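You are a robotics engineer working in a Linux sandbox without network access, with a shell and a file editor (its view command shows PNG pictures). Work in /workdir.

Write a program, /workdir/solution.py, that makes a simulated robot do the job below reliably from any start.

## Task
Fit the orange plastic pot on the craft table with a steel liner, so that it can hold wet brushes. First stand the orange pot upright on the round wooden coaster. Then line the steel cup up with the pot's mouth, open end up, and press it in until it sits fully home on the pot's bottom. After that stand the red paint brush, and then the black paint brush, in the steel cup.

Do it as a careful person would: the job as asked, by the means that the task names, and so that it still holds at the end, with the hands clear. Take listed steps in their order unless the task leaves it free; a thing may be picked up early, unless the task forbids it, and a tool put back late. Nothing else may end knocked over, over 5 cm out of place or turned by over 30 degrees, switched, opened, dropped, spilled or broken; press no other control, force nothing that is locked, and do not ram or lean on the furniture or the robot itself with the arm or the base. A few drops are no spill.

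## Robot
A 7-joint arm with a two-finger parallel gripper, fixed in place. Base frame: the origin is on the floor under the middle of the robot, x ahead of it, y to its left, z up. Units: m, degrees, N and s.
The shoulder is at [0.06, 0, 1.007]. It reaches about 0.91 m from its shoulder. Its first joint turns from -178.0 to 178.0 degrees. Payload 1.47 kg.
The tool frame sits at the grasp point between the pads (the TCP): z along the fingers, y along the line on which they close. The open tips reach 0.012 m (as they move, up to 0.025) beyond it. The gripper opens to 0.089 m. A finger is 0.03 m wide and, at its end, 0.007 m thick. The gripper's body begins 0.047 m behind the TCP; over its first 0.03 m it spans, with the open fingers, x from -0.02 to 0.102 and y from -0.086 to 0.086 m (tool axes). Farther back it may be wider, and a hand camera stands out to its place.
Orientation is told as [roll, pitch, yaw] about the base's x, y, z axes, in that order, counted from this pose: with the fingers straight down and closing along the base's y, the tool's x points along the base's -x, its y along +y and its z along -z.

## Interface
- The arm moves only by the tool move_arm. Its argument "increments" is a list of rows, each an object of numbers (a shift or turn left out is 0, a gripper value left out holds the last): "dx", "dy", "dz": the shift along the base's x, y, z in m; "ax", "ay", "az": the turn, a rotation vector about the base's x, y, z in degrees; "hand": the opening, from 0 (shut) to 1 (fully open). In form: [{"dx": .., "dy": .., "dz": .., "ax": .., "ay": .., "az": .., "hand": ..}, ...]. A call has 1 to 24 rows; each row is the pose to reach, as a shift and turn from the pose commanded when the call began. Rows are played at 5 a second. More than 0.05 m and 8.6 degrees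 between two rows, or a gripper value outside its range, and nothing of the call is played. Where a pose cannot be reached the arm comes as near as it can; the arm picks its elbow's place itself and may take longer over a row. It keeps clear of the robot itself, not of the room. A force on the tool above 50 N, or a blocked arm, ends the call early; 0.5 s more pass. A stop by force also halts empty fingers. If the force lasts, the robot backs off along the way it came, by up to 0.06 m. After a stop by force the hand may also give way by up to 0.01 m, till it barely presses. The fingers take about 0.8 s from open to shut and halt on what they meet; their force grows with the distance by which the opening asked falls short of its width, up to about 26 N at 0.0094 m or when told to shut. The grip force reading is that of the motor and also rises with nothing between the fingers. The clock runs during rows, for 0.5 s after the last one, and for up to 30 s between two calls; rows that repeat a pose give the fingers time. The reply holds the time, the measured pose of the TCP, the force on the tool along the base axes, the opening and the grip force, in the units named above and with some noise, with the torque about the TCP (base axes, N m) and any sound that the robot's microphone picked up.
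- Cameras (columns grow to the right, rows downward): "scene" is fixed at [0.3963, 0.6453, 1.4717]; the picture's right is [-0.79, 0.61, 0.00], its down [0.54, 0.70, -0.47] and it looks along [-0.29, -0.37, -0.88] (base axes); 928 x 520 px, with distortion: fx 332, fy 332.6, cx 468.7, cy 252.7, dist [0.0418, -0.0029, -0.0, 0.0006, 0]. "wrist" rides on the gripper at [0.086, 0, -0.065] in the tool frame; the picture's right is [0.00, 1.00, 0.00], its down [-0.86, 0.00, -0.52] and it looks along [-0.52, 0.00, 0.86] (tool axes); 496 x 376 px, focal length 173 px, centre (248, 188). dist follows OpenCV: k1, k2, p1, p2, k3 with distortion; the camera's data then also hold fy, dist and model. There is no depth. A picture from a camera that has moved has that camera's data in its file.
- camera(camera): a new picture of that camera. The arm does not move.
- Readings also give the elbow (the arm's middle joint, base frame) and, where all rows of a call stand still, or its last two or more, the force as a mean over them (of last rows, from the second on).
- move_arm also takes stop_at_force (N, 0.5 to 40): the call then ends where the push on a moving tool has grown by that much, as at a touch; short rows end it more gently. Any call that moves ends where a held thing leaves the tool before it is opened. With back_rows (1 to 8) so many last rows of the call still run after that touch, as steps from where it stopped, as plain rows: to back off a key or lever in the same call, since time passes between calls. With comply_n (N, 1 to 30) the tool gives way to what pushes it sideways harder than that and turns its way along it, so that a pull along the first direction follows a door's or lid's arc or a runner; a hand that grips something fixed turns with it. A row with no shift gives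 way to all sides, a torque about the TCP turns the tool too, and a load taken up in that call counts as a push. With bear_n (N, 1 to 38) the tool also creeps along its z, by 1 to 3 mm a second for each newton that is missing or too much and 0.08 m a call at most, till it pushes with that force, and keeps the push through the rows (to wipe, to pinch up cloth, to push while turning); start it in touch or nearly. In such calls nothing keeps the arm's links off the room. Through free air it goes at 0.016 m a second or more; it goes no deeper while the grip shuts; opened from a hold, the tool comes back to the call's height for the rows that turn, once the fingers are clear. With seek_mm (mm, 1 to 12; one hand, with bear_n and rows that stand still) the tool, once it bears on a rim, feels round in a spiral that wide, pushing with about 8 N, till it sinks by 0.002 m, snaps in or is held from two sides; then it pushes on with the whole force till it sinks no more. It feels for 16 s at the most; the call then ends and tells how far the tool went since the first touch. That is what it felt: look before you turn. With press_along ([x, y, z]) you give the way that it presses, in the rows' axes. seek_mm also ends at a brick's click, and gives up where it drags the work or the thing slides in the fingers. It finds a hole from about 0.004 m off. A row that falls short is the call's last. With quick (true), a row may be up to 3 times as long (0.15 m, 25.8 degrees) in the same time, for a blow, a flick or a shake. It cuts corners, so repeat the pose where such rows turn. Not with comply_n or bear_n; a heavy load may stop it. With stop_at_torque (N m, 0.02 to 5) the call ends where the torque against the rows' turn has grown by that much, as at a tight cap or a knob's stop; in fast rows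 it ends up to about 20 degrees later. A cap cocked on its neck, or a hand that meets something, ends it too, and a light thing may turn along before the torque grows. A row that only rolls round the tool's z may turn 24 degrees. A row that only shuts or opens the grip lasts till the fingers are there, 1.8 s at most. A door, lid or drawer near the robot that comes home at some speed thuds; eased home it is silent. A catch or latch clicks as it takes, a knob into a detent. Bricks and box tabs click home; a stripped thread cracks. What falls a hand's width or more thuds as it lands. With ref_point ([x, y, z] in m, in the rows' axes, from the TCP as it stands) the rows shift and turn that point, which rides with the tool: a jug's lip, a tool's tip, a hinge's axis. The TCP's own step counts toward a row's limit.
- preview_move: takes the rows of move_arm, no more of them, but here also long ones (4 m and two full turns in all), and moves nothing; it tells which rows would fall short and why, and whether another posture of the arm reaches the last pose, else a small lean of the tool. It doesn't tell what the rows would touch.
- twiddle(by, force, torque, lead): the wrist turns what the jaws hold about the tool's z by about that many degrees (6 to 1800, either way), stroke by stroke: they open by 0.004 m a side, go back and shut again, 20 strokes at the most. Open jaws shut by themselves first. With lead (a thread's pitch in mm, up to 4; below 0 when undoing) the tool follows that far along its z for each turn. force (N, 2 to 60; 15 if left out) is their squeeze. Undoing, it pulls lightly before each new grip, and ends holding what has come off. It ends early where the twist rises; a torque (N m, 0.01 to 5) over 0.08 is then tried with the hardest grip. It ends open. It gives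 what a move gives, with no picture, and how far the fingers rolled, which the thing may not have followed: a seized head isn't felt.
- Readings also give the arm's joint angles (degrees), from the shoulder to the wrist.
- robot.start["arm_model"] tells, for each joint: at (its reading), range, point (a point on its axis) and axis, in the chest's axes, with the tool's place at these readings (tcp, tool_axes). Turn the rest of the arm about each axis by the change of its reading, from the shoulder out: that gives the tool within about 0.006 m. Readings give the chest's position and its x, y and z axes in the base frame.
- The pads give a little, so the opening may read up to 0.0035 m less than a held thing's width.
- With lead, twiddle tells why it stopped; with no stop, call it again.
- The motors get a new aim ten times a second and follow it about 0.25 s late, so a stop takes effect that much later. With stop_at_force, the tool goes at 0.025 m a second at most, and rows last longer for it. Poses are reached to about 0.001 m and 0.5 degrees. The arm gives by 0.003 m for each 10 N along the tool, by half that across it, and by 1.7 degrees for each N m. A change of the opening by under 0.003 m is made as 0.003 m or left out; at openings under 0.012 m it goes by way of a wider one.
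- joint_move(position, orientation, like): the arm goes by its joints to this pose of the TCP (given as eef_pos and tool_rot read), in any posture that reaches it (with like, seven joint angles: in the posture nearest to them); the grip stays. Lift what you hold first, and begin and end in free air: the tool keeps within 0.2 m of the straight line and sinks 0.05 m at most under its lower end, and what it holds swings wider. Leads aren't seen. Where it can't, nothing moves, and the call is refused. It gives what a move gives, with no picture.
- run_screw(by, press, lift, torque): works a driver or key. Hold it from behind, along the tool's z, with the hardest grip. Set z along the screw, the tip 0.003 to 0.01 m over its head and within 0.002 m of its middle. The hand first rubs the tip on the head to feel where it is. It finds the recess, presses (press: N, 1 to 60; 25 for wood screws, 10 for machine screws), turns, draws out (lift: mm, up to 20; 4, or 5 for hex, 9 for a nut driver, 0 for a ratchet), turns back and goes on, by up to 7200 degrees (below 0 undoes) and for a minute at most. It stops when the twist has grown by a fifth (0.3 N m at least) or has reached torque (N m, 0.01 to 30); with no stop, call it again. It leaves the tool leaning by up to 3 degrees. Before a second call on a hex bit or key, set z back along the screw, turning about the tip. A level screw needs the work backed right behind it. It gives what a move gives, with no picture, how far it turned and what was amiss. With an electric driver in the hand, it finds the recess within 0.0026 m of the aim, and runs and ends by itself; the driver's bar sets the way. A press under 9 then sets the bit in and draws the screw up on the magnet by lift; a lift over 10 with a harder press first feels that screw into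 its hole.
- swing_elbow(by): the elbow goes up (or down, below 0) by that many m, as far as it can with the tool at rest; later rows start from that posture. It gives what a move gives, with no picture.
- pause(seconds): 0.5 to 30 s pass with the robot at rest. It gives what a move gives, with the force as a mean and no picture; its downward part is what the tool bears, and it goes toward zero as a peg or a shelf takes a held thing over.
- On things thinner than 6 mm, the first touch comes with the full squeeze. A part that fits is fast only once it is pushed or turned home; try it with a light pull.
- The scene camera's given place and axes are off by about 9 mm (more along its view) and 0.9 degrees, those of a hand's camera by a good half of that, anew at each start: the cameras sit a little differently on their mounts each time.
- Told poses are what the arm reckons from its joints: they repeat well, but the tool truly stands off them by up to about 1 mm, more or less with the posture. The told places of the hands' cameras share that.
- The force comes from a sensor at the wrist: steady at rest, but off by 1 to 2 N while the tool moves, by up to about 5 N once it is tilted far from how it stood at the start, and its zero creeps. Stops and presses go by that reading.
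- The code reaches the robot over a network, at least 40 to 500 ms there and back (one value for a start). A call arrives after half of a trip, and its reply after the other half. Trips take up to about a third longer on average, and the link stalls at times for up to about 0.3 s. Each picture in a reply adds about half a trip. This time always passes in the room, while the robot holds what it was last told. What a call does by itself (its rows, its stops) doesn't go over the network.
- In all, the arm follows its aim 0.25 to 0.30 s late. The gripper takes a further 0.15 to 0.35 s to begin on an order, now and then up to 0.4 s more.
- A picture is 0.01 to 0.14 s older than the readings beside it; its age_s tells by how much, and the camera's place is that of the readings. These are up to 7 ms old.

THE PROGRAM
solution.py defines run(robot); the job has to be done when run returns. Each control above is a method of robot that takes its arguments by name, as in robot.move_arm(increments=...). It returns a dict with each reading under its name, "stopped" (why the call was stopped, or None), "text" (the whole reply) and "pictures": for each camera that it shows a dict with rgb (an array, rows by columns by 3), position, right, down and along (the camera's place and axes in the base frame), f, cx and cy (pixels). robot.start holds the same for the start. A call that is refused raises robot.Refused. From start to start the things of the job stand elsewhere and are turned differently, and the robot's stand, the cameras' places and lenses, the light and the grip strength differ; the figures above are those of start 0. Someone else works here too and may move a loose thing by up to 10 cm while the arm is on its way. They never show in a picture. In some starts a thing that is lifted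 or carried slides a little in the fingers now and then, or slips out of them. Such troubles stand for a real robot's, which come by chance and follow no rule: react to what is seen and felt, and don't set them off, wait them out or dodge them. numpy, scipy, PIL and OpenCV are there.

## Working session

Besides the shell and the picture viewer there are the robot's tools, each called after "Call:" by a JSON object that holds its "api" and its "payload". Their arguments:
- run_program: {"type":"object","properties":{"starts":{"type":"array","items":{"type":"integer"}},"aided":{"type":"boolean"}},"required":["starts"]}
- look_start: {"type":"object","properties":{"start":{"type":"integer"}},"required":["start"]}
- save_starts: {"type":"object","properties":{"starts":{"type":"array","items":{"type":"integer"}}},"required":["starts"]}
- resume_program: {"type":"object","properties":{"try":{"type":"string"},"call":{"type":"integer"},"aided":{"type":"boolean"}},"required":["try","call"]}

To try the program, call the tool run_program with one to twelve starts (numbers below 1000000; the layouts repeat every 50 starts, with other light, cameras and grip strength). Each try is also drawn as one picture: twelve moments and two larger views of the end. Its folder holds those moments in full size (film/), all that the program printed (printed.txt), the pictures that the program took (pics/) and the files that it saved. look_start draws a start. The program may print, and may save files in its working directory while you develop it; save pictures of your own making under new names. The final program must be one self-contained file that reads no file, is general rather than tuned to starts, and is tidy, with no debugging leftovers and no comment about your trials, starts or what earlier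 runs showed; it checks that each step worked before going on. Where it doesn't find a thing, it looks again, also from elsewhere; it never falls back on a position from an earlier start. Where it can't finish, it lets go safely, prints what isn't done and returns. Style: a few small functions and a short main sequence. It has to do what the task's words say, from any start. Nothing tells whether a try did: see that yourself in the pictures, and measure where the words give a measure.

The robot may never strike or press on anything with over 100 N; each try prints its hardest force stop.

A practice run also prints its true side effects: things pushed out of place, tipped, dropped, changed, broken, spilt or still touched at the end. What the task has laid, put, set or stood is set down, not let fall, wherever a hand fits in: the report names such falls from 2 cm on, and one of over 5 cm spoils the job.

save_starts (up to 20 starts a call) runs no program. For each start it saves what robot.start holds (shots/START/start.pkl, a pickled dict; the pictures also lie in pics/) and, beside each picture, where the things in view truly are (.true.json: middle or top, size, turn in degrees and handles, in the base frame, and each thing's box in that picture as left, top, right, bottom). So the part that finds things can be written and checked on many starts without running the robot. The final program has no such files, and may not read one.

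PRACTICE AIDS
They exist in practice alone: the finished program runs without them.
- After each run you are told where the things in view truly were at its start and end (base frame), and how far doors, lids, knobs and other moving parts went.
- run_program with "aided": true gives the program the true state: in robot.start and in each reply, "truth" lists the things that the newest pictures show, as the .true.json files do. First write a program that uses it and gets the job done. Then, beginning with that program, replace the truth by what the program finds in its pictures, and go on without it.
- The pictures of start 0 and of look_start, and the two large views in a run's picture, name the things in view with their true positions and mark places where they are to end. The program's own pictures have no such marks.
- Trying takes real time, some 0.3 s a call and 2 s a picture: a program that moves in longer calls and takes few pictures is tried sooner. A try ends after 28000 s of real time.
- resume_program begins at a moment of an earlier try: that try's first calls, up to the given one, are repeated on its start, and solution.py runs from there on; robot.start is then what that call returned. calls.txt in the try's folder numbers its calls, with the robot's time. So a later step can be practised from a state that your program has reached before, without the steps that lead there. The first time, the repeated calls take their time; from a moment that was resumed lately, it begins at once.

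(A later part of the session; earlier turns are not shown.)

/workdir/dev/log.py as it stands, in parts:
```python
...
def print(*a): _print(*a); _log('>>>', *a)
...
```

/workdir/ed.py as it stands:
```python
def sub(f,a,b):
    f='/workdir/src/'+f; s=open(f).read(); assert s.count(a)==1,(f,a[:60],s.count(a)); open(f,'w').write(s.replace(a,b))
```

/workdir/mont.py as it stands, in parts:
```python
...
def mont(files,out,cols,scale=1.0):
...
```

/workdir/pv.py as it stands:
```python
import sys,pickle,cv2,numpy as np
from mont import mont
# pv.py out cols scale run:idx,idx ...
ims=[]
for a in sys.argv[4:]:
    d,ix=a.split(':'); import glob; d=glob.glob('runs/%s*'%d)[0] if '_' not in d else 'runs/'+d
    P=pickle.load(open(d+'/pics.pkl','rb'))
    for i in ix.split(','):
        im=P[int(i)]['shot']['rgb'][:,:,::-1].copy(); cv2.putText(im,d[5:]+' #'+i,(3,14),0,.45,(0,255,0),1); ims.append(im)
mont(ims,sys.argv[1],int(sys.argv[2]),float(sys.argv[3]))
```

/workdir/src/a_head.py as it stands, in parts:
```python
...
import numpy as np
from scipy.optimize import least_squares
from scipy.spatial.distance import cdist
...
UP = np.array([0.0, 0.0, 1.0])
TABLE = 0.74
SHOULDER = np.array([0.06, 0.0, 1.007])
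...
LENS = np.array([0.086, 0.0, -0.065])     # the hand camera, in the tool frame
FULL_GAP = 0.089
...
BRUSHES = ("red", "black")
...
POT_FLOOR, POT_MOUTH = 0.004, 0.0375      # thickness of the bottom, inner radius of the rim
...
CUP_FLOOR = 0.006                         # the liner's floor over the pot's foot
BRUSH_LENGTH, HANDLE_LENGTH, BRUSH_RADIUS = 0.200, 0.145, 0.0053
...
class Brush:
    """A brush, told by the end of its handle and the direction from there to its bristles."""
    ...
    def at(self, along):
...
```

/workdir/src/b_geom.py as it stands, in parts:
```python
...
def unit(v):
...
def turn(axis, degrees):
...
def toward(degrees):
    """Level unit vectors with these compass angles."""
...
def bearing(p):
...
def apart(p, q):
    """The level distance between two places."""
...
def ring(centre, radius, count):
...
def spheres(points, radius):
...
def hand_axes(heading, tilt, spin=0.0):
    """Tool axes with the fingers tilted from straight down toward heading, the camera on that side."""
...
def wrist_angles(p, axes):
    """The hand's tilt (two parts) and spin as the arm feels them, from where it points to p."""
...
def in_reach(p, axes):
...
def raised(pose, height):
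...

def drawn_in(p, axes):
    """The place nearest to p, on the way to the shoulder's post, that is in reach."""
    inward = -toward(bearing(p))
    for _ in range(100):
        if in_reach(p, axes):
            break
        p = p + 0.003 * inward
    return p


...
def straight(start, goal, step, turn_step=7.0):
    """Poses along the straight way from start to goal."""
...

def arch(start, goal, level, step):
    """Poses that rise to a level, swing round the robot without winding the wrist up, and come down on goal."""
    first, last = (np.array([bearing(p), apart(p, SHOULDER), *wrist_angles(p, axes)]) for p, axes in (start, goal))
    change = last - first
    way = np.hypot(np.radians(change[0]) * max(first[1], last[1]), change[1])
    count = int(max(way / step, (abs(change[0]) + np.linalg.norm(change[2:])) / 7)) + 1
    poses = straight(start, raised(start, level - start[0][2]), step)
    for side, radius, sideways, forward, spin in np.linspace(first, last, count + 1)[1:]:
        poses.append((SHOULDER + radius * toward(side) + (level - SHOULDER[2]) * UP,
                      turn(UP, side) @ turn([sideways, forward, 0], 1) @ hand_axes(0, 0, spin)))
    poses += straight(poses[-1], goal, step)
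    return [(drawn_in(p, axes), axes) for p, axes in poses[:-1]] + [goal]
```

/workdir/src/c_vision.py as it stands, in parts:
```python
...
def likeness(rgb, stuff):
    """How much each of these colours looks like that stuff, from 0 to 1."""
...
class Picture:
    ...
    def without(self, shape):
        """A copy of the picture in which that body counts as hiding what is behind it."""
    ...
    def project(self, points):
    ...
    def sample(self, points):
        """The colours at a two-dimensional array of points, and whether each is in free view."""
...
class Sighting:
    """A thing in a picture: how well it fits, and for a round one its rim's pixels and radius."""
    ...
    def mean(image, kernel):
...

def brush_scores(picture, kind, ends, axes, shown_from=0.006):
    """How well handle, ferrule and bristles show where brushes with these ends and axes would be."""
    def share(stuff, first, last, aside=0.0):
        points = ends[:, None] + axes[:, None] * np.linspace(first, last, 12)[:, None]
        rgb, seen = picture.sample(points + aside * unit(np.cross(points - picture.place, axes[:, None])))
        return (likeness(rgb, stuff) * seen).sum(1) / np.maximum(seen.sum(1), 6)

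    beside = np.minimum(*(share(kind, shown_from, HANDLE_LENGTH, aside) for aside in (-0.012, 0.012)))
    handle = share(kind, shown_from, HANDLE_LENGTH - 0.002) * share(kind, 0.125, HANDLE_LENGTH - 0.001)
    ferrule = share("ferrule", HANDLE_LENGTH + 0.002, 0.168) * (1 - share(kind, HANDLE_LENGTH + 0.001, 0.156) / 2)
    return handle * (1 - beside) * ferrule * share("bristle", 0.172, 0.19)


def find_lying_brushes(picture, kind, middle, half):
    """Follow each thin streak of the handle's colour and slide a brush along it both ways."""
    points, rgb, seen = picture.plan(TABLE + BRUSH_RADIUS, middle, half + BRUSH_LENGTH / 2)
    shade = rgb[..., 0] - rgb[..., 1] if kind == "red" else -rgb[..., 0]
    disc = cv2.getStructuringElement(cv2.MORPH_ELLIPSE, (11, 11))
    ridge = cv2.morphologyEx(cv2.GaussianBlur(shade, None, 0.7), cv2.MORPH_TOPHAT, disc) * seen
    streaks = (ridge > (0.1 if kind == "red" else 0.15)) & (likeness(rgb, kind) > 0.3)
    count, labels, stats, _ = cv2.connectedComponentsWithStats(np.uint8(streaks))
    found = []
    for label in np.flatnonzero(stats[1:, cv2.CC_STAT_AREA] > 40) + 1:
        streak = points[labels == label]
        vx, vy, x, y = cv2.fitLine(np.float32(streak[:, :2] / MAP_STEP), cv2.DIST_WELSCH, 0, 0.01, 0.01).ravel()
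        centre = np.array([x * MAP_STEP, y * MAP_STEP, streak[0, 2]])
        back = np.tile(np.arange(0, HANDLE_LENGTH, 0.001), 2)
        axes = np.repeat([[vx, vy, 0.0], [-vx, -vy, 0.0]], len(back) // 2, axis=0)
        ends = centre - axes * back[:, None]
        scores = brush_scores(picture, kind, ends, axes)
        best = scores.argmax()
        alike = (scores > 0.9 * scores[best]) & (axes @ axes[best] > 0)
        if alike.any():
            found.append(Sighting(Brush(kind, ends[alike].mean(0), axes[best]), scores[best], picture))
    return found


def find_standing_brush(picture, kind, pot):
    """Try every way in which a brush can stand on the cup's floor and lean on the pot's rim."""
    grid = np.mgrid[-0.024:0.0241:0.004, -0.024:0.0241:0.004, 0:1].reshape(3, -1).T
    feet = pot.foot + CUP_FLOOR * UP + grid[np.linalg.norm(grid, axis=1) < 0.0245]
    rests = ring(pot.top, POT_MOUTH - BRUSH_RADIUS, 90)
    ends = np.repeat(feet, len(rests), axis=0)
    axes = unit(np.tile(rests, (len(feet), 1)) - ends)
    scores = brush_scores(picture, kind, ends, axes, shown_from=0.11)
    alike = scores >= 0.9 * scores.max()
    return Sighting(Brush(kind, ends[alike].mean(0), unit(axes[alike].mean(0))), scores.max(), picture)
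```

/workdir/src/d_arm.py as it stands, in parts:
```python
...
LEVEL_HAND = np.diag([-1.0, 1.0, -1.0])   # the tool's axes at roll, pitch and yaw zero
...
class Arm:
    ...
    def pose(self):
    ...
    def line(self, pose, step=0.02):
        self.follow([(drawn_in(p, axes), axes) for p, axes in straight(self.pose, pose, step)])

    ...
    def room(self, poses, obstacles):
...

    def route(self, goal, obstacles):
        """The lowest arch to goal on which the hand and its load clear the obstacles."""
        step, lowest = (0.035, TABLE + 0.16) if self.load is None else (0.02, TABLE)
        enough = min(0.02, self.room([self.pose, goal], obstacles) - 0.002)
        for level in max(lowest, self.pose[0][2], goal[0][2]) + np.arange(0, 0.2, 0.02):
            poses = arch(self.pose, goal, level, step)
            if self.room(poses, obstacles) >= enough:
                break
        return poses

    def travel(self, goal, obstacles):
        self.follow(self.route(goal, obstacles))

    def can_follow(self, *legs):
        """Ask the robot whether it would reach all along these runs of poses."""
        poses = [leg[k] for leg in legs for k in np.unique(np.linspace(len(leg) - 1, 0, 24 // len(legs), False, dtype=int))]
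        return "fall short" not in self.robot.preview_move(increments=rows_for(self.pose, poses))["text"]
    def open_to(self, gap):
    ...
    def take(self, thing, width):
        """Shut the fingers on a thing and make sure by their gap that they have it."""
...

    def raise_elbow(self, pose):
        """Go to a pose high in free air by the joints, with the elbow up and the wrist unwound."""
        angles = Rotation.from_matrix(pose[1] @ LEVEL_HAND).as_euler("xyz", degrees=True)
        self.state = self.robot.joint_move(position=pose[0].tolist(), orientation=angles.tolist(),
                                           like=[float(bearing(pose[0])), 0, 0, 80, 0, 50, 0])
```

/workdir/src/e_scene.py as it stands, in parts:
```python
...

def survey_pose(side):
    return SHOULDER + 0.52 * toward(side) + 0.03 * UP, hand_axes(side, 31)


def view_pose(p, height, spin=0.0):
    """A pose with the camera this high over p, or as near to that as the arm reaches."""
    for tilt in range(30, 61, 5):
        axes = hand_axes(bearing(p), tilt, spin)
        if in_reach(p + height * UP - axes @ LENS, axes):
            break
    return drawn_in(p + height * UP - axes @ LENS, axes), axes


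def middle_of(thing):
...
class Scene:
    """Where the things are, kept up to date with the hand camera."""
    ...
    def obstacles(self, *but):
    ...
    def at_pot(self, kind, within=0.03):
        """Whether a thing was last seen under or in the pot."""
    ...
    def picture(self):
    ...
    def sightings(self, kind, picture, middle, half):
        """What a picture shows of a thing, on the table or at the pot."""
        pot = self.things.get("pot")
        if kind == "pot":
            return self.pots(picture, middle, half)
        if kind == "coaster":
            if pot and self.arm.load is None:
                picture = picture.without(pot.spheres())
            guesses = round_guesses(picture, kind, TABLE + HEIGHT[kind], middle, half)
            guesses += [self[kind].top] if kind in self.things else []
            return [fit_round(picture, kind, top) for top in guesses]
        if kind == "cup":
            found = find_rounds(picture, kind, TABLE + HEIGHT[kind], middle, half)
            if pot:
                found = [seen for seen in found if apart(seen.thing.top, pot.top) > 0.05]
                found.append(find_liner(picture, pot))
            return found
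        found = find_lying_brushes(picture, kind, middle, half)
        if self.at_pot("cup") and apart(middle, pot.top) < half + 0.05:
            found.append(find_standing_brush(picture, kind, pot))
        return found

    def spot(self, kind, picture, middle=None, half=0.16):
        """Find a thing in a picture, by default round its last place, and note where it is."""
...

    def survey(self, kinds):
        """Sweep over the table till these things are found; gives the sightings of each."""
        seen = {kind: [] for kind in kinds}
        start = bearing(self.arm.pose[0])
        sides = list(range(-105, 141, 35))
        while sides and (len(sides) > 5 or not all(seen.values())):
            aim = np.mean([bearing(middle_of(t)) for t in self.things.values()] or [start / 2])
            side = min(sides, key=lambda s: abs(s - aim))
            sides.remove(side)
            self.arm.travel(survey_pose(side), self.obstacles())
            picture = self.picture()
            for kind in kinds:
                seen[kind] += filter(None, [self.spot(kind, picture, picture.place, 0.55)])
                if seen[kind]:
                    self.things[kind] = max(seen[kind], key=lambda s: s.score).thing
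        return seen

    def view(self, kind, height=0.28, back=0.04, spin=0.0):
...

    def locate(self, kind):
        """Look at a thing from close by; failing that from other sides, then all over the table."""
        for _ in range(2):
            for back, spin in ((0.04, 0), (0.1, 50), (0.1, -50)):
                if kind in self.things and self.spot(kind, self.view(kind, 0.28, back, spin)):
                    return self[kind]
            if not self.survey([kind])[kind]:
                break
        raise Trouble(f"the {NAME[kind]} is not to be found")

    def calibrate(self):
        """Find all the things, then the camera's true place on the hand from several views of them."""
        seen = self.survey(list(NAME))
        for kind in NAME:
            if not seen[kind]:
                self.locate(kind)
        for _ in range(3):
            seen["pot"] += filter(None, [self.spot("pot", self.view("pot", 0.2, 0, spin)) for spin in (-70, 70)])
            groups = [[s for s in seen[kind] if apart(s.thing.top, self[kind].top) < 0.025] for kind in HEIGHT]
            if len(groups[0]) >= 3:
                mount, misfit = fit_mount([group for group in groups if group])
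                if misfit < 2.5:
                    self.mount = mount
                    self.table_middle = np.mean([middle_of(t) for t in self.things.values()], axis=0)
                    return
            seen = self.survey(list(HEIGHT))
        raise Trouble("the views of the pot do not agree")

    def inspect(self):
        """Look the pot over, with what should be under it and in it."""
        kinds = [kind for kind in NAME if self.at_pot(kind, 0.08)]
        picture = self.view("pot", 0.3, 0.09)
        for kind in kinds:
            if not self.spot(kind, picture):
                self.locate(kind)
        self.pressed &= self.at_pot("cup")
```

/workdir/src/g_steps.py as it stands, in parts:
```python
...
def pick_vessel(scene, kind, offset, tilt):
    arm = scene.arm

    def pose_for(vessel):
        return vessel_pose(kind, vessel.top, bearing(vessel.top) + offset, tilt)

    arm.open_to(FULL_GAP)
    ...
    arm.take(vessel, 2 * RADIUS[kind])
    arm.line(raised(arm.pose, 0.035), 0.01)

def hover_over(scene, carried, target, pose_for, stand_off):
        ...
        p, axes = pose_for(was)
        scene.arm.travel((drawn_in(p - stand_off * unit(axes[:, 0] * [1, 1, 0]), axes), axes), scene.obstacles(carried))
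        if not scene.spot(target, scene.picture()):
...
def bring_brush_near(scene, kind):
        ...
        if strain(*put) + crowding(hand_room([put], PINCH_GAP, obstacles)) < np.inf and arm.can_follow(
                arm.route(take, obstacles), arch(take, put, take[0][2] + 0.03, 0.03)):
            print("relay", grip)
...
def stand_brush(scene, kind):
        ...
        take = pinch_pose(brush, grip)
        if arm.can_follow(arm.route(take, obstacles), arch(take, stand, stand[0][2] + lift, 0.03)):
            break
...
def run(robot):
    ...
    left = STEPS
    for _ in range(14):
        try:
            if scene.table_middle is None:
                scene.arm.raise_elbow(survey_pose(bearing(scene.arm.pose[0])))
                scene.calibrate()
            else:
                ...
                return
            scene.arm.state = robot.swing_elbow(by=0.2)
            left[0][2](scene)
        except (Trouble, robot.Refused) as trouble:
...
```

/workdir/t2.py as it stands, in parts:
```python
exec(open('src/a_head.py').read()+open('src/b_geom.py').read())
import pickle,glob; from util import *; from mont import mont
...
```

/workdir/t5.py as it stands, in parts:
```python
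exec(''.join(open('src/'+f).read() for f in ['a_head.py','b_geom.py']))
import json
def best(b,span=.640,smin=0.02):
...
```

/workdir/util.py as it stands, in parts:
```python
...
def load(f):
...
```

```bash
cd /workdir && grep -v spot runs/014_start6/log.txt | sed -n 5,22p | cut -c1-260; grep spot runs/014_start6/log.txt | head -30 | tr -s ' ' | cut -c1-70 | paste - - - - -; grep -A1 PICT runs/014_start4/log.txt | grep -B1 'black' | tail -6;  python3 pv.py m1.png 3 1 014_start3:12,13,14 014_start0:19 014_start4:21 014_start2:25
```

```text
5 PICTURE 1
6 move_arm 13 {} t 14.0 [0.2378, 0.4883, 1.0367] gap 0.0888 F [-0.3, -0.2, 0.0] J [45.8, -13.1, 23.2, 130.3, 11.0, 31.3, -8.2] elb [0.0321, 0.0001, 1.303]  
7 PICTURE 2
8 move_arm 13 {} t 18.1 [-0.0748, 0.5027, 1.0368] gap 0.0888 F [0.1, -0.1, 0.4] J [65.0, -15.5, 38.2, 130.3, 18.6, 31.6, -13.2] elb [0.0138, -0.021, 1.3]  
9 PICTURE 3
10 move_arm 24 {} t 24.3 [0.5553, 0.1603, 1.0368] gap 0.0888 F [0.0, 0.4, 0.2] J [15.4, -12.0, 2.4, 130.4, 1.2, 30.8, -0.9] elb [0.05, 0.0, 1.3051]  
11 move_arm 16 {} t 28.2 [0.4857, -0.2986, 1.038] gap 0.0888 F [0.2, 0.3, 0.0] J [-14.1, -13.0, -20.1, 130.4, -8.5, 30.9, 5.9] elb [0.0377, -0.0131, 1.3039]  
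12 PICTURE 4
13 move_arm 24 {} t 34.4 [0.3762, 0.4129, 1.0373] gap 0.0888 F [-0.8, 0.0, 0.2] J [35.3, -12.8, 16.7, 130.6, 6.4, 30.5, -4.4] elb [0.0388, 0.0029, 1.3039]  
14 move_arm 24 {} t 40.8 [-0.2753, 0.3966, 1.0376] gap 0.0888 F [0.3, 0.1, -0.1] J [173.3, -16.3, -40.9, 129.9, -20.3, 32.7, 14.8] elb [0.1079, 0.0289, 1.299]  
>>> Trying to stand the pot on the coaster: the arm fell behind its path.
15 move_arm 5 {} t 42.5 [-0.265, 0.3849, 1.1139] gap 0.0888 F [0.4, 0.0, 0.3] J [159.8, -19.9, -25.7, 122.7, -14.1, 44.8, 10.4] elb [0.1201, 0.0018, 1.2988]  
>>> Trying to stand the pot on the coaster: it found no way there; nothing moved.
16 move_arm 5 {} t 44.0 [-0.2596, 0.3783, 1.1556] gap 0.0888 F [0.2, -0.2, 0.2] J [151.9, -20.4, -18.0, 117.5, -9.9, 51.3, 7.3] elb [0.1171, -0.0121, 1.299]  
>>> Trying to stand the pot on the coaster: it found no way there; nothing moved.
17 move_arm 5 {} t 45.0 [-0.2597, 0.3784, 1.1552] gap 0.0888 F [0.0, -0.2, 0.0] J [151.9, -20.4, -18.0, 117.5, -9.9, 51.2, 7.3] elb [0.1171, -0.0121, 1.299]  
>>> Trying to stand the pot on the coaster: it found no way there; nothing moved.
18 move_arm 5 {} t 46.1 [-0.2596, 0.3784, 1.1552] gap 0.0888 F [0.1, -0.2, 0.1] J [151.9, -20.4, -18.0, 117.5, -9.9, 51.2, 7.3] elb [0.1171, -0.0121, 1.299]  
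 spot pot None 	 spot coaster None 	 spot cup 0.92 [0.6532 0.3377 0.815 ] r35.3 err 1.8	 spot red None 	 spot black None 
 spot pot None 	 spot coaster 0.90 [0.2651 0.6156 0.752 ] r54.9 err 3.9	 spot cup 1.00 [0.6612 0.3338 0.815 ] r35.4 err 7.5	 spot red 0.97 [0.5007 0.2577 0.7453] r0.0 err 7.8	 spot black 1.00 [0.431 0.6235 0.7453] r0.0 err 4.9
 spot pot None 	 spot coaster 0.97 [0.2729 0.6188 0.752 ] r54.2 err 5.9	 spot cup None 	 spot red 0.91 [0.5146 0.2565 0.7453] r0.0 err 20.1	 spot black 1.00 [0.4422 0.621 0.7453] r0.0 err 9.4
 spot pot None 	 spot coaster 0.80 [0.2774 0.6256 0.752 ] r55.4 err 12.3	 spot cup None 	 spot red None 	 spot black None 
 spot pot None 	 spot coaster None 	 spot cup None 	 spot red None 	 spot black None 
--
197 PICTURE 50
     spot black 1.00 [0.2131 0.5474 0.7453] r0.0  err 0.7
--
201 PICTURE 51
     spot black None  
```

View /workdir/m1.png

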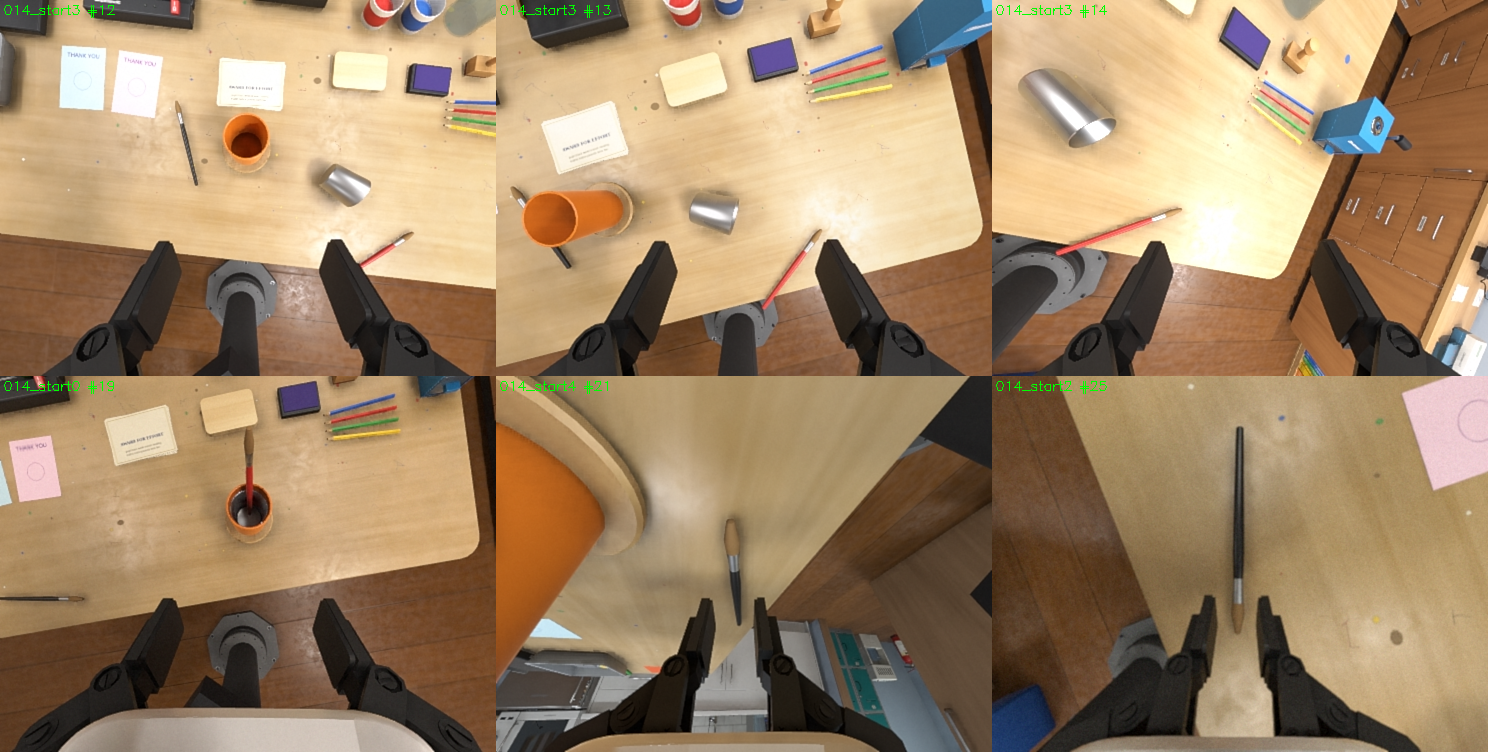

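```bash
cd /workdir && cat > off.py <<'E'
import glob,pickle,json,sys,time
exec(''.join(open(f).read() for f in sorted(glob.glob('/workdir/src/[a-g]_*.py'))))
class FakeArm:
    def __init__(s,p): s.pose,s.gap,s.load,s.robot,s.p=p['pose'],p['gap'],p['load'],s,p
    def camera(s,camera): return {'pictures':{'wrist':s.p['shot']}}
def scene_at(p):
    sc=Scene(FakeArm(p)); sc.mount=p['mount']
    for k,v in p['things'].items():
        sc.things[k]=(Round if 'top' in v else Brush if k in BRUSHES else Tipped)(**v)
    return sc,sc.picture()
def pics(d): return pickle.load(open(glob.glob('/workdir/runs/'+d)[0]+'/pics.pkl','rb'))
E
cat > t7.py <<'E'
exec(open('off.py').read())
for d,i in (('014_start0',19),('014_start0',20),('014_start5',23),('014_start2',23),('014_start4',19)):
    sc,pic=scene_at(pics(d)[i]); b=sc['red']
    s=find_standing_brush(pic,'red',sc['pot']); print(d,s.score,s.thing,b)
    b=s.thing
    for a in np.arange(.10,.205,.01):
        rgb,seen=pic.sample(b.at(np.array([a]))[None]); hsv=cv2.cvtColor(rgb,cv2.COLOR_RGB2HSV)[0,0]
        print('  %.2f'%a,np.round(hsv,2),end='')
    print()
E
python3 t7.py
```

```text
014_start0 0.00010965762357642525 Brush(kind='red', end=array([0.56351954, 0.34007849, 0.758     ]), axis=array([-0.16454433, -0.06778773,  0.9840376 ])) Brush(kind='red', end=array([0.57948901, 0.36168594, 0.7568483 ]), axis=array([0.16873728, 0.11851543, 0.97850999]))
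  0.10 [15.78  0.44  0.26]  0.11 [15.8   0.42  0.25]  0.12 [16.05  0.4   0.25]  0.13 [16.28  0.38  0.25]  0.14 [16.35  0.36  0.25]  0.15 [16.36  0.35  0.25]  0.16 [15.86  0.35  0.25]  0.17 [15.37  0.35  0.25]  0.18 [16.03  0.35  0.25]  0.19 [16.79  0.35  0.25]  0.20 [17.49  0.34  0.25]
014_start0 0.0 Brush(kind='red', end=array([0.57193325, 0.35647555, 0.758     ]), axis=array([-1.10034205e-16, -1.29519915e-17,  1.00000000e+00])) Brush(kind='red', end=array([0.57948901, 0.36168594, 0.7568483 ]), axis=array([0.16873728, 0.11851543, 0.97850999]))
  0.10 [23.9   0.27  0.26]  0.11 [22.9   0.29  0.25]  0.12 [21.8   0.3   0.24]  0.13 [20.62  0.33  0.23]  0.14 [19.49  0.35  0.22]  0.15 [18.15  0.38  0.2 ]  0.16 [16.68  0.42  0.19]  0.17 [15.15  0.46  0.17]  0.18 [14.67  0.49  0.17]  0.19 [14.42  0.52  0.17]  0.20 [13.88  0.54  0.17]
014_start5 0.005454461480163074 Brush(kind='red', end=array([0.37556264, 0.52686358, 0.758     ]), axis=array([0.06176888, 0.39795918, 0.91532131])) Brush(kind='red', end=array([0.36979527, 0.54523347, 0.75488072]), axis=array([0.09545083, 0.18671617, 0.97776593]))
  0.10 [4.54 0.79 0.69]  0.11 [4.73 0.79 0.67]  0.12 [6.38 0.82 0.63]  0.13 [10.07  0.75  0.61]  0.14 [24.84  0.48  0.65]  0.15 [36.12  0.36  0.71]  0.16 [36.36  0.35  0.76]  0.17 [36.48  0.33  0.82]  0.18 [37.32  0.36  0.82]  0.19 [28.59  0.22  0.67]  0.20 [35.67  0.35  0.83]
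014_start2 0.6988456455605956 Brush(kind='red', end=array([0.47314543, 0.48080433, 0.758     ]), axis=array([0.24849327, 0.29141116, 0.92375897])) Brush(kind='red', end=array([0.48393386, 0.49010241, 0.75465464]), axis=array([0.13769845, 0.16029942, 0.97741662]))
  0.10 [3.49 0.78 0.63]  0.11 [3.58 0.76 0.64]  0.12 [4.25 0.77 0.66]  0.13 [5.2  0.76 0.66]  0.14 [4.71 0.72 0.63]  0.15 [37.01  0.18  0.42]  0.16 [25.1   0.13  0.42]  0.17 [32.45  0.48  0.48]  0.18 [31.68  0.52  0.52]  0.19 [33.82  0.53  0.52]  0.20 [34.94  0.49  0.57]
014_start4 0.969489574432373 Brush(kind='red', end=array([0.37268885, 0.58017875, 0.758     ]), axis=array([0.17744235, 0.34810394, 0.92050956])) Brush(kind='red', end=array([0.37899104, 0.59332351, 0.75417207]), axis=array([0.10348848, 0.18428777, 0.97740889]))
  0.10 [2.31 0.73 0.69]  0.11 [2.74 0.74 0.69]  0.12 [2.75 0.73 0.7 ]  0.13 [2.7  0.73 0.71]  0.14 [3.51 0.72 0.7 ]  0.15 [40.5   0.11  0.45]  0.16 [44.54  0.07  0.46]  0.17 [31.47  0.4   0.51]  0.18 [33.1   0.47  0.53]  0.19 [33.01  0.47  0.53]  0.20 [34.58  0.47  0.53]
```

```bash
cd /workdir && python3 - <<'E'
from ed import sub
s=open('src/c_vision.py').read()
a=s.index('def brush_scores'); b=s.index('def find_lying_brushes')
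s=s[:a]+'''def best_brush(picture, kind, ends, axes, standing=False):
    """Of brushes with these ends and axes, the one whose handle, ferrule and bristles show best."""
    def share(stuff, first, last, aside=0.0):
        points = ends[:, None] + axes[:, None] * np.linspace(first, last, 12)[:, None]
        rgb, seen = picture.sample(points + aside * unit(np.cross(points - picture.place, axes[:, None])))
        return (likeness(rgb, stuff) * seen).sum(1) / np.maximum(seen.sum(1), 6)

    first = 0.11 if standing else 0.006
    beside = np.minimum(*(share(kind, first, HANDLE_LENGTH, aside) for aside in (-0.012, 0.012)))
    handle = np.mean([share(kind, first, HANDLE_LENGTH - 0.002, aside) for aside in (-0.0015, 0.0015)], axis=0)
    joint = share(kind, 0.125, HANDLE_LENGTH - 0.001) * (1 - share(kind, HANDLE_LENGTH + 0.001, 0.156) / 3)
    ferrule = 1 if standing else share("ferrule", HANDLE_LENGTH + 0.002, 0.168)    # upright, it mirrors the table
    scores = handle * (1 - beside) * joint * ferrule * share("bristle", 0.172, 0.19)
    alike = (scores >= 0.9 * scores.max()) & (axes @ axes[scores.argmax()] > 0.9)
    return Sighting(Brush(kind, ends[alike].mean(0), unit(axes[alike].mean(0))), scores.max(), picture)


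'''+s[b:]
a=s.index('        ends = centre - axes * back[:, None]')
s=s[:a]+'''        found.append(best_brush(picture, kind, centre - axes * back[:, None], axes))
    return found


def refit_brush(picture, brush):
    """Fit a lying brush close to where it was last seen."""
    sideways = np.arange(-0.008, 0.0081, 0.001)[:, None] * np.cross(UP, brush.axis)
    ends = np.repeat(brush.end + sideways, len(sideways), axis=0)
    heads = np.tile(brush.at(BRUSH_LENGTH) + sideways, (len(sideways), 1))
    return best_brush(picture, brush.kind, ends, unit(heads - ends))


def find_standing_brush(picture, kind, pot):
    """Try every way in which a brush can stand on the cup's floor and lean on the pot's rim."""
    grid = np.mgrid[-0.024:0.0241:0.004, -0.024:0.0241:0.004, 0:1].reshape(3, -1).T
    feet = pot.foot + CUP_FLOOR * UP + grid[np.linalg.norm(grid, axis=1) < 0.0245]
    rests = ring(pot.top, POT_MOUTH - BRUSH_RADIUS, 120)
    ends = np.repeat(feet, len(rests), axis=0)
    return best_brush(picture, kind, ends, unit(np.tile(rests, (len(feet), 1)) - ends), standing=True)


'''
open('src/c_vision.py','w').write(s)

# geometry: level swing
s=open('src/b_geom.py').read()
s=s[:s.index('def arch')]+'''def sweep(start, goal, step):
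    """Poses from start to goal that swing round the robot and never wind the wrist up."""
    first, last = (np.array([bearing(p), apart(p, SHOULDER), p[2] - SHOULDER[2], *wrist_angles(p, axes)])
                   for p, axes in (start, goal))
    change = last - first
    way = np.hypot(np.radians(change[0]) * max(first[1], last[1]), change[1])
    count = int(max(way / step, (abs(change[0]) + np.linalg.norm(change[3:])) / 7)) + 1
    return [(SHOULDER + radius * toward(side) + height * UP,
             turn(UP, side) @ turn([sideways, forward, 0], 1) @ hand_axes(0, 0, spin))
            for side, radius, height, sideways, forward, spin in np.linspace(first, last, count + 1)]


'''
open('src/b_geom.py','w').write(s)
sub('b_geom.py','''def drawn_in(p, axes):
    """The place nearest to p, on the way to the shoulder's post, that is in reach."""''','''def drawn_in(p, axes):
    """The pose nearest to this one, on the way to the shoulder's post, that is in reach."""''')
sub('b_geom.py','''        p = p + 0.003 * inward
    return p
''','''        p = p + 0.003 * inward
    return p, axes
''')
sub('a_head.py','from scipy.optimize','from scipy.ndimage import maximum_filter1d\nfrom scipy.optimize')
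s=open('src/d_arm.py').read()
a=s.index('    def route('); b=s.index('    def travel(')
s=s[:a]+'''    def route(self, goal, obstacles):
        """A way to goal that rises only as high as the hand and its load need to clear the obstacles."""
        def lowest(p, axes):
            for level in np.arange(TABLE + 0.34, floor, -0.01):
                if self.room([drawn_in(np.array([*p[:2], level - 0.01]), axes)], obstacles) < 0.02:
                    return level
            return floor

        step, floor = (0.035, TABLE + 0.15) if self.load is None else (0.02, TABLE)
        poses = sweep(self.pose, goal, step)
        levels = [max(lowest(p, axes), p[2] if self.load is None else floor) for p, axes in poses[1:-1]]
        levels = maximum_filter1d([poses[0][0][2], *levels, goal[0][2]], 3)
        poses = [self.pose] + [(np.array([*p[:2], level]), axes) for (p, axes), level in zip(poses, levels)] + [goal]
        return [drawn_in(*pose) for leg in zip(poses, poses[1:]) for pose in straight(*leg, 1.5 * step, 7.5)]

'''+s[b:]
a=s.index('    def raise_elbow(')
s=s[:a]+'''    def go_aloft(self, pose, obstacles):
        """Rise, then go to a high pose by the joints, which also sets the elbow up and unwinds the wrist."""
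        if self.pose[0][2] < pose[0][2] - 0.02:
            self.line(raised(self.pose, pose[0][2] - self.pose[0][2]), 0.035)
        angles = Rotation.from_matrix(pose[1] @ LEVEL_HAND).as_euler("xyz", degrees=True)
        try:
            self.state = self.robot.joint_move(position=pose[0].tolist(), orientation=angles.tolist(),
                                               like=[float(bearing(pose[0])), 0, 0, 80, 0, 50, 0])
        except self.robot.Refused:
            self.travel(pose, obstacles)


'''
open('src/d_arm.py','w').write(s)
sub('d_arm.py','''[(drawn_in(p, axes), axes) for p, axes in straight(self.pose, pose, step)]''','''[drawn_in(*on_way) for on_way in straight(self.pose, pose, step)]''')
sub('e_scene.py','''def survey_pose(side):
    return SHOULDER + 0.52 * toward(side) + 0.03 * UP, hand_axes(side, 31)


def view_pose(p, height, spin=0.0):
    """A pose with the camera this high over p, or as near to that as the arm reaches."""
    for tilt in range(30, 61, 5):
        axes = hand_axes(bearing(p), tilt, spin)
        if in_reach(p + height * UP - axes @ LENS, axes):
            break
    return drawn_in(p + height * UP - axes @ LENS, axes), axes
''','''def view_pose(p, spin=0.0, height=0.4):
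    """A pose with the camera this high over the table at p, or as near to that as the arm reaches."""
    lens = np.array([*p[:2], TABLE + height])
    for tilt in range(30, 56, 5):
        axes = hand_axes(bearing(p), tilt, spin)
        if in_reach(lens - axes @ LENS, axes):
            break
    return drawn_in(lens - axes @ LENS, axes)
''')
sub('e_scene.py','''        found = find_lying_brushes(picture, kind, middle, half)
''','''        found = find_lying_brushes(picture, kind, middle, half)
        if kind in self.things and not self.at_pot(kind) and picture.place[2] < TABLE + 0.2:
            return [refit_brush(picture, self[kind])]
''')
s=open('src/e_scene.py').read()
a=s.index('    def survey('); b=s.index('    def locate(')
s=s[:a]+'''    def view(self, p, spin=0.0, height=0.4):
        if self.arm.gap < 0.08:
            self.arm.open_to(FULL_GAP)
        self.arm.go_aloft(view_pose(p, spin, height), self.obstacles())
        return self.picture()

    def survey(self, kinds):
        """Sweep over the table, outward from what is known, till these things are found; gives their sightings."""
        seen = {kind: [] for kind in kinds}
        start = bearing(self.arm.pose[0])
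        places = [(side, 0.56) for side in range(-105, 106, 35)] + [(side, 0.42) for side in range(-87, 88, 35)]
        for count in range(9):
            if count >= 2 and all(seen.values()):
                break
            aim = np.mean([bearing(middle_of(thing)) for thing in self.things.values()] or [start / 2])
            side, radius = min(places, key=lambda place: abs(place[0] - aim) + 35 * (place[1] < 0.5))
            places.remove((side, radius))
            picture = self.view(SHOULDER + radius * toward(side))
            for kind in kinds:
                seen[kind] += filter(None, [self.spot(kind, picture, picture.place, 0.55)])
                if seen[kind]:
                    self.things[kind] = max(seen[kind], key=lambda s: s.score).thing
        return seen

    def view_of(self, kind, back, spin=0.0, height=0.4):
        p = middle_of(self[kind])
        return self.view(p - back * toward(bearing(p) + spin), spin, height)

'''+s[b:]
open('src/e_scene.py','w').write(s)
sub('e_scene.py','self.view(kind, 0.28, back, spin)','self.view_of(kind, back, spin)')
sub('e_scene.py','((0.04, 0), (0.1, 50), (0.1, -50))','((0.05, 0), (0.12, 50), (0.12, -50))')
sub('e_scene.py','self.view("pot", 0.2, 0, spin)','self.view_of("pot", 0, spin, 0.3)')
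sub('e_scene.py','self.view("pot", 0.3, 0.09)','self.view_of("pot", 0.09)')
sub('g_steps.py','''scene.arm.travel((drawn_in(p - stand_off * unit(axes[:, 0] * [1, 1, 0]), axes), axes), scene.obstacles(carried))''','''scene.arm.travel(drawn_in(p - stand_off * unit(axes[:, 0] * [1, 1, 0]), axes), scene.obstacles(carried))''')
sub('g_steps.py','''arm.line(raised(arm.pose, 0.035), 0.01)''','''arm.line(raised(arm.pose, 0.02), 0.01)''')
sub('g_steps.py','''arch(take, put, take[0][2] + 0.03, 0.03)''','''sweep(raised(take, 0.03), put, 0.03)''')
sub('g_steps.py','''arch(take, stand, stand[0][2] + lift, 0.03)''','''sweep(raised(take, 0.1), stand, 0.03)''')
sub('g_steps.py','''                scene.arm.raise_elbow(survey_pose(bearing(scene.arm.pose[0])))
''','')
sub('g_steps.py','''            scene.arm.state = robot.swing_elbow(by=0.2)
''','')
sub('g_steps.py','for _ in range(14):','for _ in range(9):')
E
./build.sh; cat > t7.py <<'E'
exec(open('off.py').read())
import os
for d in sorted(glob.glob('runs/'+sys.argv[1]+'*')):
  o=d[5:]
  for i,p in enumerate(pics(d[5:])[:int(sys.argv[2])]):
    if p['load'] is not None or 'pot' not in p['things']: continue
    sc,pic=scene_at(p)
    B=[t for t in p['truth'] if t['name']=='paint brush']
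    if apart(pic.place,sc['pot'].top)<.15 and pic.place[2]>1.05 and sc.at_pot('cup'):
        o+=' [%d n%d'%(i,sum(t['centre'][2]>.8 for t in B))
        for k in BRUSHES:
            s=find_standing_brush(pic,k,sc['pot']); o+=' %.2f'%s.score
            if s.score>.5: o+='/%.0f'%(1e3*min(np.linalg.norm(np.array(t['centre'])-s.thing.at(.1)) for t in B))
        o+=']'
    if pic.place[2]<TABLE+.2:
        for k in BRUSHES:
            if apart(middle_of(sc[k]),p['pose'][0])<.1 and not sc.at_pot(k) and p['gap']<.04:
                s=refit_brush(pic,sc[k]); c=min((np.array(t['centre']) for t in B),key=lambda c:apart(c,s.thing.at(.1)))
                o+=' (%d %s %.2f e%.1f)'%(i,k,s.score,1e3*np.cross(s.thing.axis,c-s.thing.at(.1))[2])
  print(o)
E
python3 t7.py 014 34
```

```text
1120 solution.py
014_start0 [14 n0 0.00 0.29] (16 red 0.55 e0.7) [19 n1 1.00/3 0.28] [20 n1 0.95/3 0.02] [21 n1 1.00/3 0.64/57] [22 n1 1.00/3 0.53/49] [23 n1 0.99/3 0.31] [28 n1 1.00/3 0.36] [29 n1 0.95/2 0.02] [30 n1 0.99/3 0.68/58] [31 n1 0.99/2 0.63/44] [32 n1 0.99/3 0.21]
014_start2 [18 n0 0.00 0.32] (20 red 0.50 e-0.7) [23 n1 1.00/3 0.53/64] (25 black 0.86 e-0.5) [26 n1 1.00/2 0.41] (28 black 0.70 e-0.9) [29 n1 1.00/2 0.31] (32 black 0.65 e-0.4) [33 n1 1.00/2 0.34]
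014_start3
014_start4 [14 n0 0.00 0.27] (16 red 0.45 e0.3) [19 n1 1.00/2 0.34] (21 black 0.43 e3.4) [22 n1 1.00/2 0.27] (24 black 0.32 e3.3) [25 n1 1.00/2 0.34] (27 black 0.34 e4.2) [28 n1 1.00/2 0.32] (30 black 0.35 e3.6) [31 n1 1.00/2 0.45] (33 black 0.30 e3.4)
014_start5 [18 n0 0.00 0.44] (20 red 0.47 e-0.8) [23 n1 1.00/2 0.38] [24 n1 0.97/2 0.06] [25 n1 0.99/2 0.68/61] [26 n1 0.99/2 0.58/59] [27 n1 0.99/2 0.77/45] [30 n1 0.96/2 0.15] [31 n1 1.00/2 0.67/56] [32 n1 1.00/2 0.57/40] [33 n1 0.99/2 0.83/45]
014_start6
```

```bash
cd /workdir && cat > t8.py <<'E'
exec(open('off.py').read())
from mont import mont
ims=[]
for d,i,k in (('014_start4',21,'black'),('014_start4',16,'red'),('014_start2',32,'black'),('014_start0',16,'red')):
    p=pics(d)[i]; sc,pic=scene_at(p); b=sc[k]
    im=(pic.rgb[:,:,::-1]*255*(.6+.4*pic.free[...,None])).astype(np.uint8); im=cv2.resize(im,None,fx=3,fy=3)
    for bb,col in((b,(0,255,0)),(refit_brush(pic,b).thing,(255,0,255))):
        for u in pic.project(bb.at(np.array([0,.05,.1,.145,.17,.2]))): cv2.circle(im,tuple(int(3*v+1) for v in u),3,col,-1)
    ims.append(im[0:900,560:930])
mont(ims,'m1.png',4,1)
E
python3 t8.py
```

```text
(no output)
```

View /workdir/m1.png

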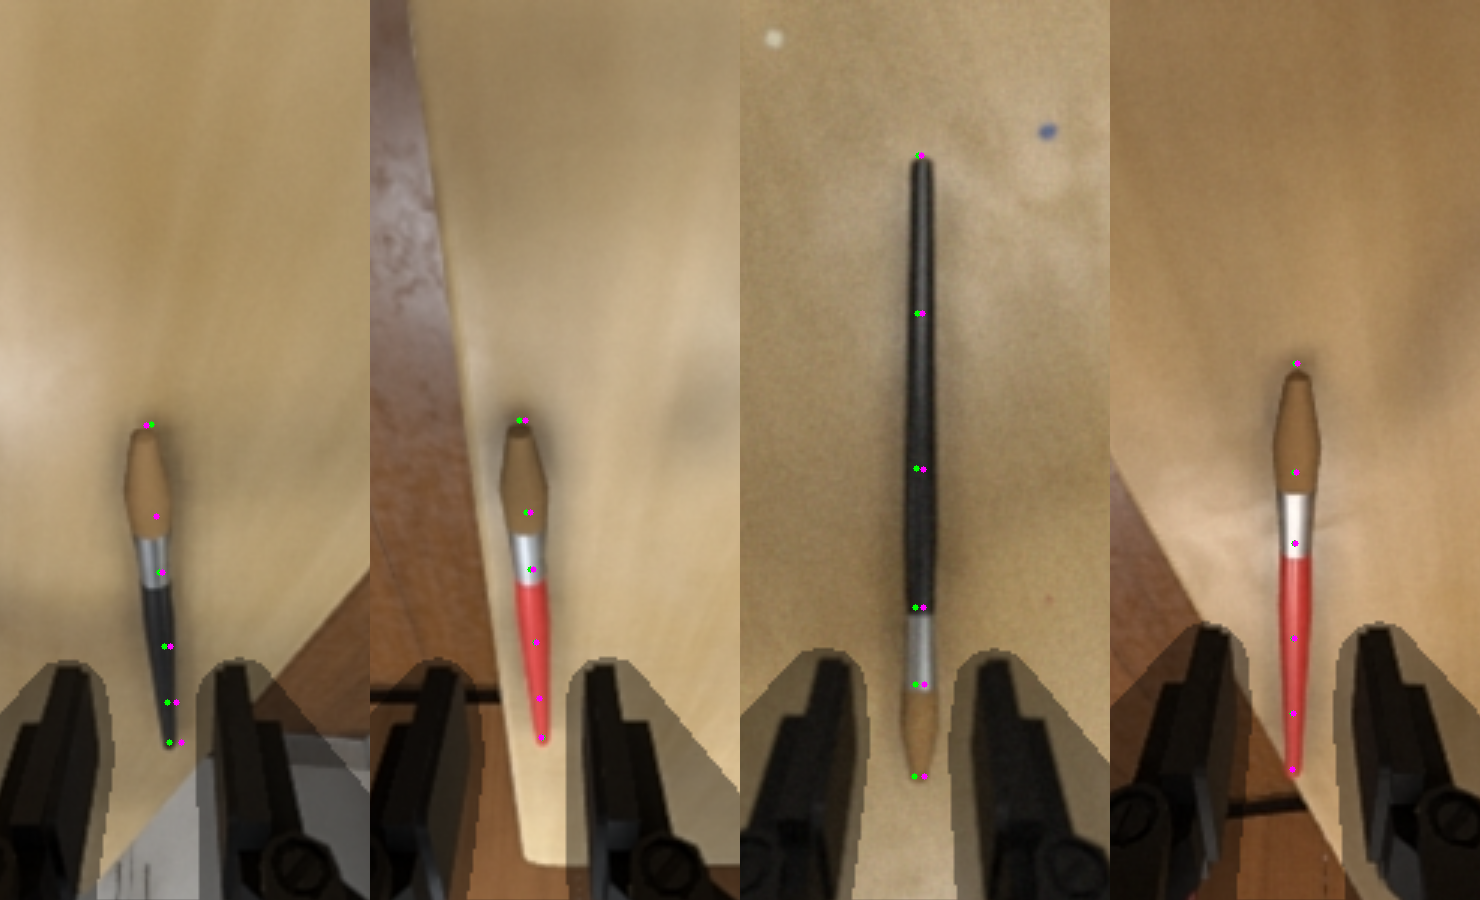

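```bash
cd /workdir && python3 - <<'E'
from ed import sub
sub('c_vision.py','''    def share(stuff, first, last, aside=0.0):
        points = ends[:, None] + axes[:, None] * np.linspace(first, last, 12)[:, None]
        rgb, seen = picture.sample(points + aside * unit(np.cross(points - picture.place, axes[:, None])))
        return''','''    sides = unit(np.cross(ends - picture.place, axes))
    faces = ends + BRUSH_RADIUS * np.cross(sides, axes)      # the side of each that the camera sees

    def share(stuff, first, last, aside=0.0):
        along = np.linspace(first, last, 12)[:, None]
        rgb, seen = picture.sample((faces + aside * sides)[:, None] + axes[:, None] * along)
        return''')
sub('c_vision.py','''    beside = np.minimum(*(share(kind, first, HANDLE_LENGTH, aside) for aside in (-0.012, 0.012)))
    handle = np.mean([share(kind, first, HANDLE_LENGTH - 0.002, aside) for aside in (-0.0015, 0.0015)], axis=0)
''','''    beside = [share(kind, first, HANDLE_LENGTH, aside) for aside in (-0.012, 0.012)]
    beside = np.mean(beside, axis=0) if standing else np.min(beside, axis=0)
    handle = share(kind, first, HANDLE_LENGTH - 0.002)
''')
sub('c_vision.py','''    sideways = np.arange(-0.008, 0.0081, 0.001)[:, None] * np.cross(UP, brush.axis)
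    ends = np.repeat(brush.end + sideways, len(sideways), axis=0)
    heads = np.tile(brush.at(BRUSH_LENGTH) + sideways, (len(sideways), 1))
    return best_brush(picture, brush.kind, ends, unit(heads - ends))
''','''    shifts = np.mgrid[-3:4, -2:3].reshape(2, -1).T * 0.001 @ [np.cross(UP, brush.axis), brush.axis]
    return best_brush(picture, brush.kind, brush.end + shifts, np.tile(brush.axis, (len(shifts), 1)))
''')
sub('c_vision.py','''    return best_brush(picture, kind, ends, unit(np.tile(rests, (len(feet), 1)) - ends), standing=True)''','''    axes = unit(np.tile(rests, (len(feet), 1)) - ends)
    return best_brush(picture.without(pot.spheres()), kind, ends, axes, standing=True)''')
E
python3 - <<'E'
import numpy as np
e=np.array([0,0,0.]);cam=np.array([0.1,0,1.]);ax=np.array([1.,0,0]);s=np.cross(e-cam,ax);print(np.cross(s,ax))
E
python3 t7.py 014 34
```

```text
[ 0. -0.  1.]
014_start0 [14 n0 0.00 0.02] (16 red 1.00 e0.3) [19 n1 1.00/8 0.01] [20 n1 0.76/6 0.02] [21 n1 1.00/5 0.01] [22 n1 1.00/5 0.00] [23 n1 1.00/6 0.00] [28 n1 1.00/7 0.01] [29 n1 0.72/5 0.03] [30 n1 1.00/5 0.00] [31 n1 1.00/4 0.00] [32 n1 1.00/6 0.02]
014_start2 [18 n0 0.00 0.02] (20 red 0.96 e-0.6) [23 n1 0.96/2 0.03] (25 black 0.88 e-1.1) [26 n1 0.95/2 0.02] (28 black 0.72 e-1.2) [29 n1 0.96/2 0.01] (32 black 0.85 e-1.0) [33 n1 0.96/3 0.04]
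014_start3
014_start4 [14 n0 0.00 0.05] (16 red 0.96 e-0.9) [19 n1 0.92/2 0.03] (21 black 0.59 e-2.0) [22 n1 0.93/2 0.06] (24 black 0.42 e-0.3) [25 n1 0.94/2 0.07] (27 black 0.42 e0.2) [28 n1 0.93/2 0.05] (30 black 0.47 e0.5) [31 n1 0.95/2 0.06] (33 black 0.42 e1.3)
014_start5 [18 n0 0.00 0.00] (20 red 0.95 e-0.6) [23 n1 1.00/8 0.00] [24 n1 0.82/4 0.04] [25 n1 1.00/4 0.03] [26 n1 1.00/4 0.04] [27 n1 1.00/6 0.00] [30 n1 0.76/6 0.17] [31 n1 1.00/4 0.02] [32 n1 1.00/4 0.02] [33 n1 0.99/6 0.00]
014_start6
```

```bash
cd /workdir && cat > t8.py <<'E'
exec(open('off.py').read())
for d,i,k in (('014_start4',24,'black'),('014_start2',28,'black')):
    p=pics(d)[i]; sc,pic=scene_at(p); b=refit_brush(pic,sc[k]).thing
    sd=unit(np.cross(b.end-pic.place,b.axis)); f=b.end+BRUSH_RADIUS*np.cross(sd,b.axis)
    al=np.arange(0.005,.2,.01)
    for aside in(-.012,-.003,0,.003,.012):
        rgb,seen=pic.sample((f+aside*sd+al[:,None]*b.axis)[None]); print(aside,' '.join('%.1f'%v if s else ' - ' for v,s in zip(likeness(rgb,k)[0],seen[0])))
    rgb,seen=pic.sample((f+al[:,None]*b.axis)[None]); print(np.round(cv2.cvtColor(rgb,cv2.COLOR_RGB2HSV)[0],2)[:,1:].T)
E
python3 t8.py
```

```text
-0.012 0.4 0.4 0.4 0.4 0.5 0.5 0.6 0.6 0.6 0.6 0.7 0.8 0.7 0.6 0.2 0.0 0.0 0.0 0.0 0.0
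-0.003 0.7 1.0 1.0 1.0 1.0 1.0 1.0 1.0 1.0 1.0 1.0 1.0 1.0 1.0 1.0 1.0 1.0 0.0 0.0 0.0
0 0.9 1.0 1.0 1.0 1.0 1.0 1.0 1.0 1.0 1.0 1.0 1.0 1.0 1.0 1.0 1.0 1.0 0.1 0.1 0.1
0.003 0.6 1.0 1.0 1.0 1.0 1.0 1.0 1.0 1.0 1.0 1.0 1.0 1.0 1.0 1.0 1.0 1.0 0.1 0.1 0.1
0.012 0.6 0.7 0.7 0.8 0.8  -   -  0.9 0.9 0.9 0.7 0.6 0.5 0.3 0.2 0.1 0.1 0.3 0.4 0.3
[[0.36 0.19 0.05 0.03 0.   0.03 0.03 0.01 0.02 0.   0.03 0.03 0.03 0.02
  0.03 0.05 0.02 0.48 0.48 0.47]
 [0.37 0.16 0.16 0.15 0.15 0.15 0.15 0.15 0.14 0.14 0.13 0.14 0.13 0.15
  0.36 0.41 0.42 0.52 0.53 0.55]]
-0.012 0.0 0.0 0.0 0.0 0.0 0.0 0.2 0.2 0.4 0.3 0.4 0.2 0.2 0.2 0.2 0.1  -   -   -   - 
-0.003 0.0 0.3 0.6 0.8 1.0 1.0 1.0 1.0 1.0 1.0 0.8 0.8 0.1 0.8 1.0 1.0 1.0 0.0 0.0 0.3
0 1.0 1.0 1.0 1.0 1.0 1.0 1.0 1.0 1.0 1.0 1.0 1.0 1.0 1.0 1.0 0.2 0.1 0.0 0.0 0.0
0.003 1.0 1.0 1.0 1.0 1.0 1.0 1.0 1.0 1.0 1.0 1.0 1.0 1.0 1.0 1.0 1.0 1.0 0.0 0.0 0.0
0.012 0.0 0.0 0.0 0.0 0.1 0.1 0.3 0.6 0.7 0.7 0.6 0.6 0.4 0.2 0.2 0.4 0.4 0.3 0.4 0.4
[[0.27 0.16 0.16 0.15 0.09 0.09 0.09 0.11 0.07 0.04 0.14 0.11 0.12 0.07
  0.06 0.03 0.04 0.52 0.55 0.5 ]
 [0.23 0.21 0.22 0.22 0.23 0.21 0.2  0.18 0.16 0.17 0.16 0.15 0.17 0.18
  0.39 0.58 0.6  0.44 0.42 0.41]]
```

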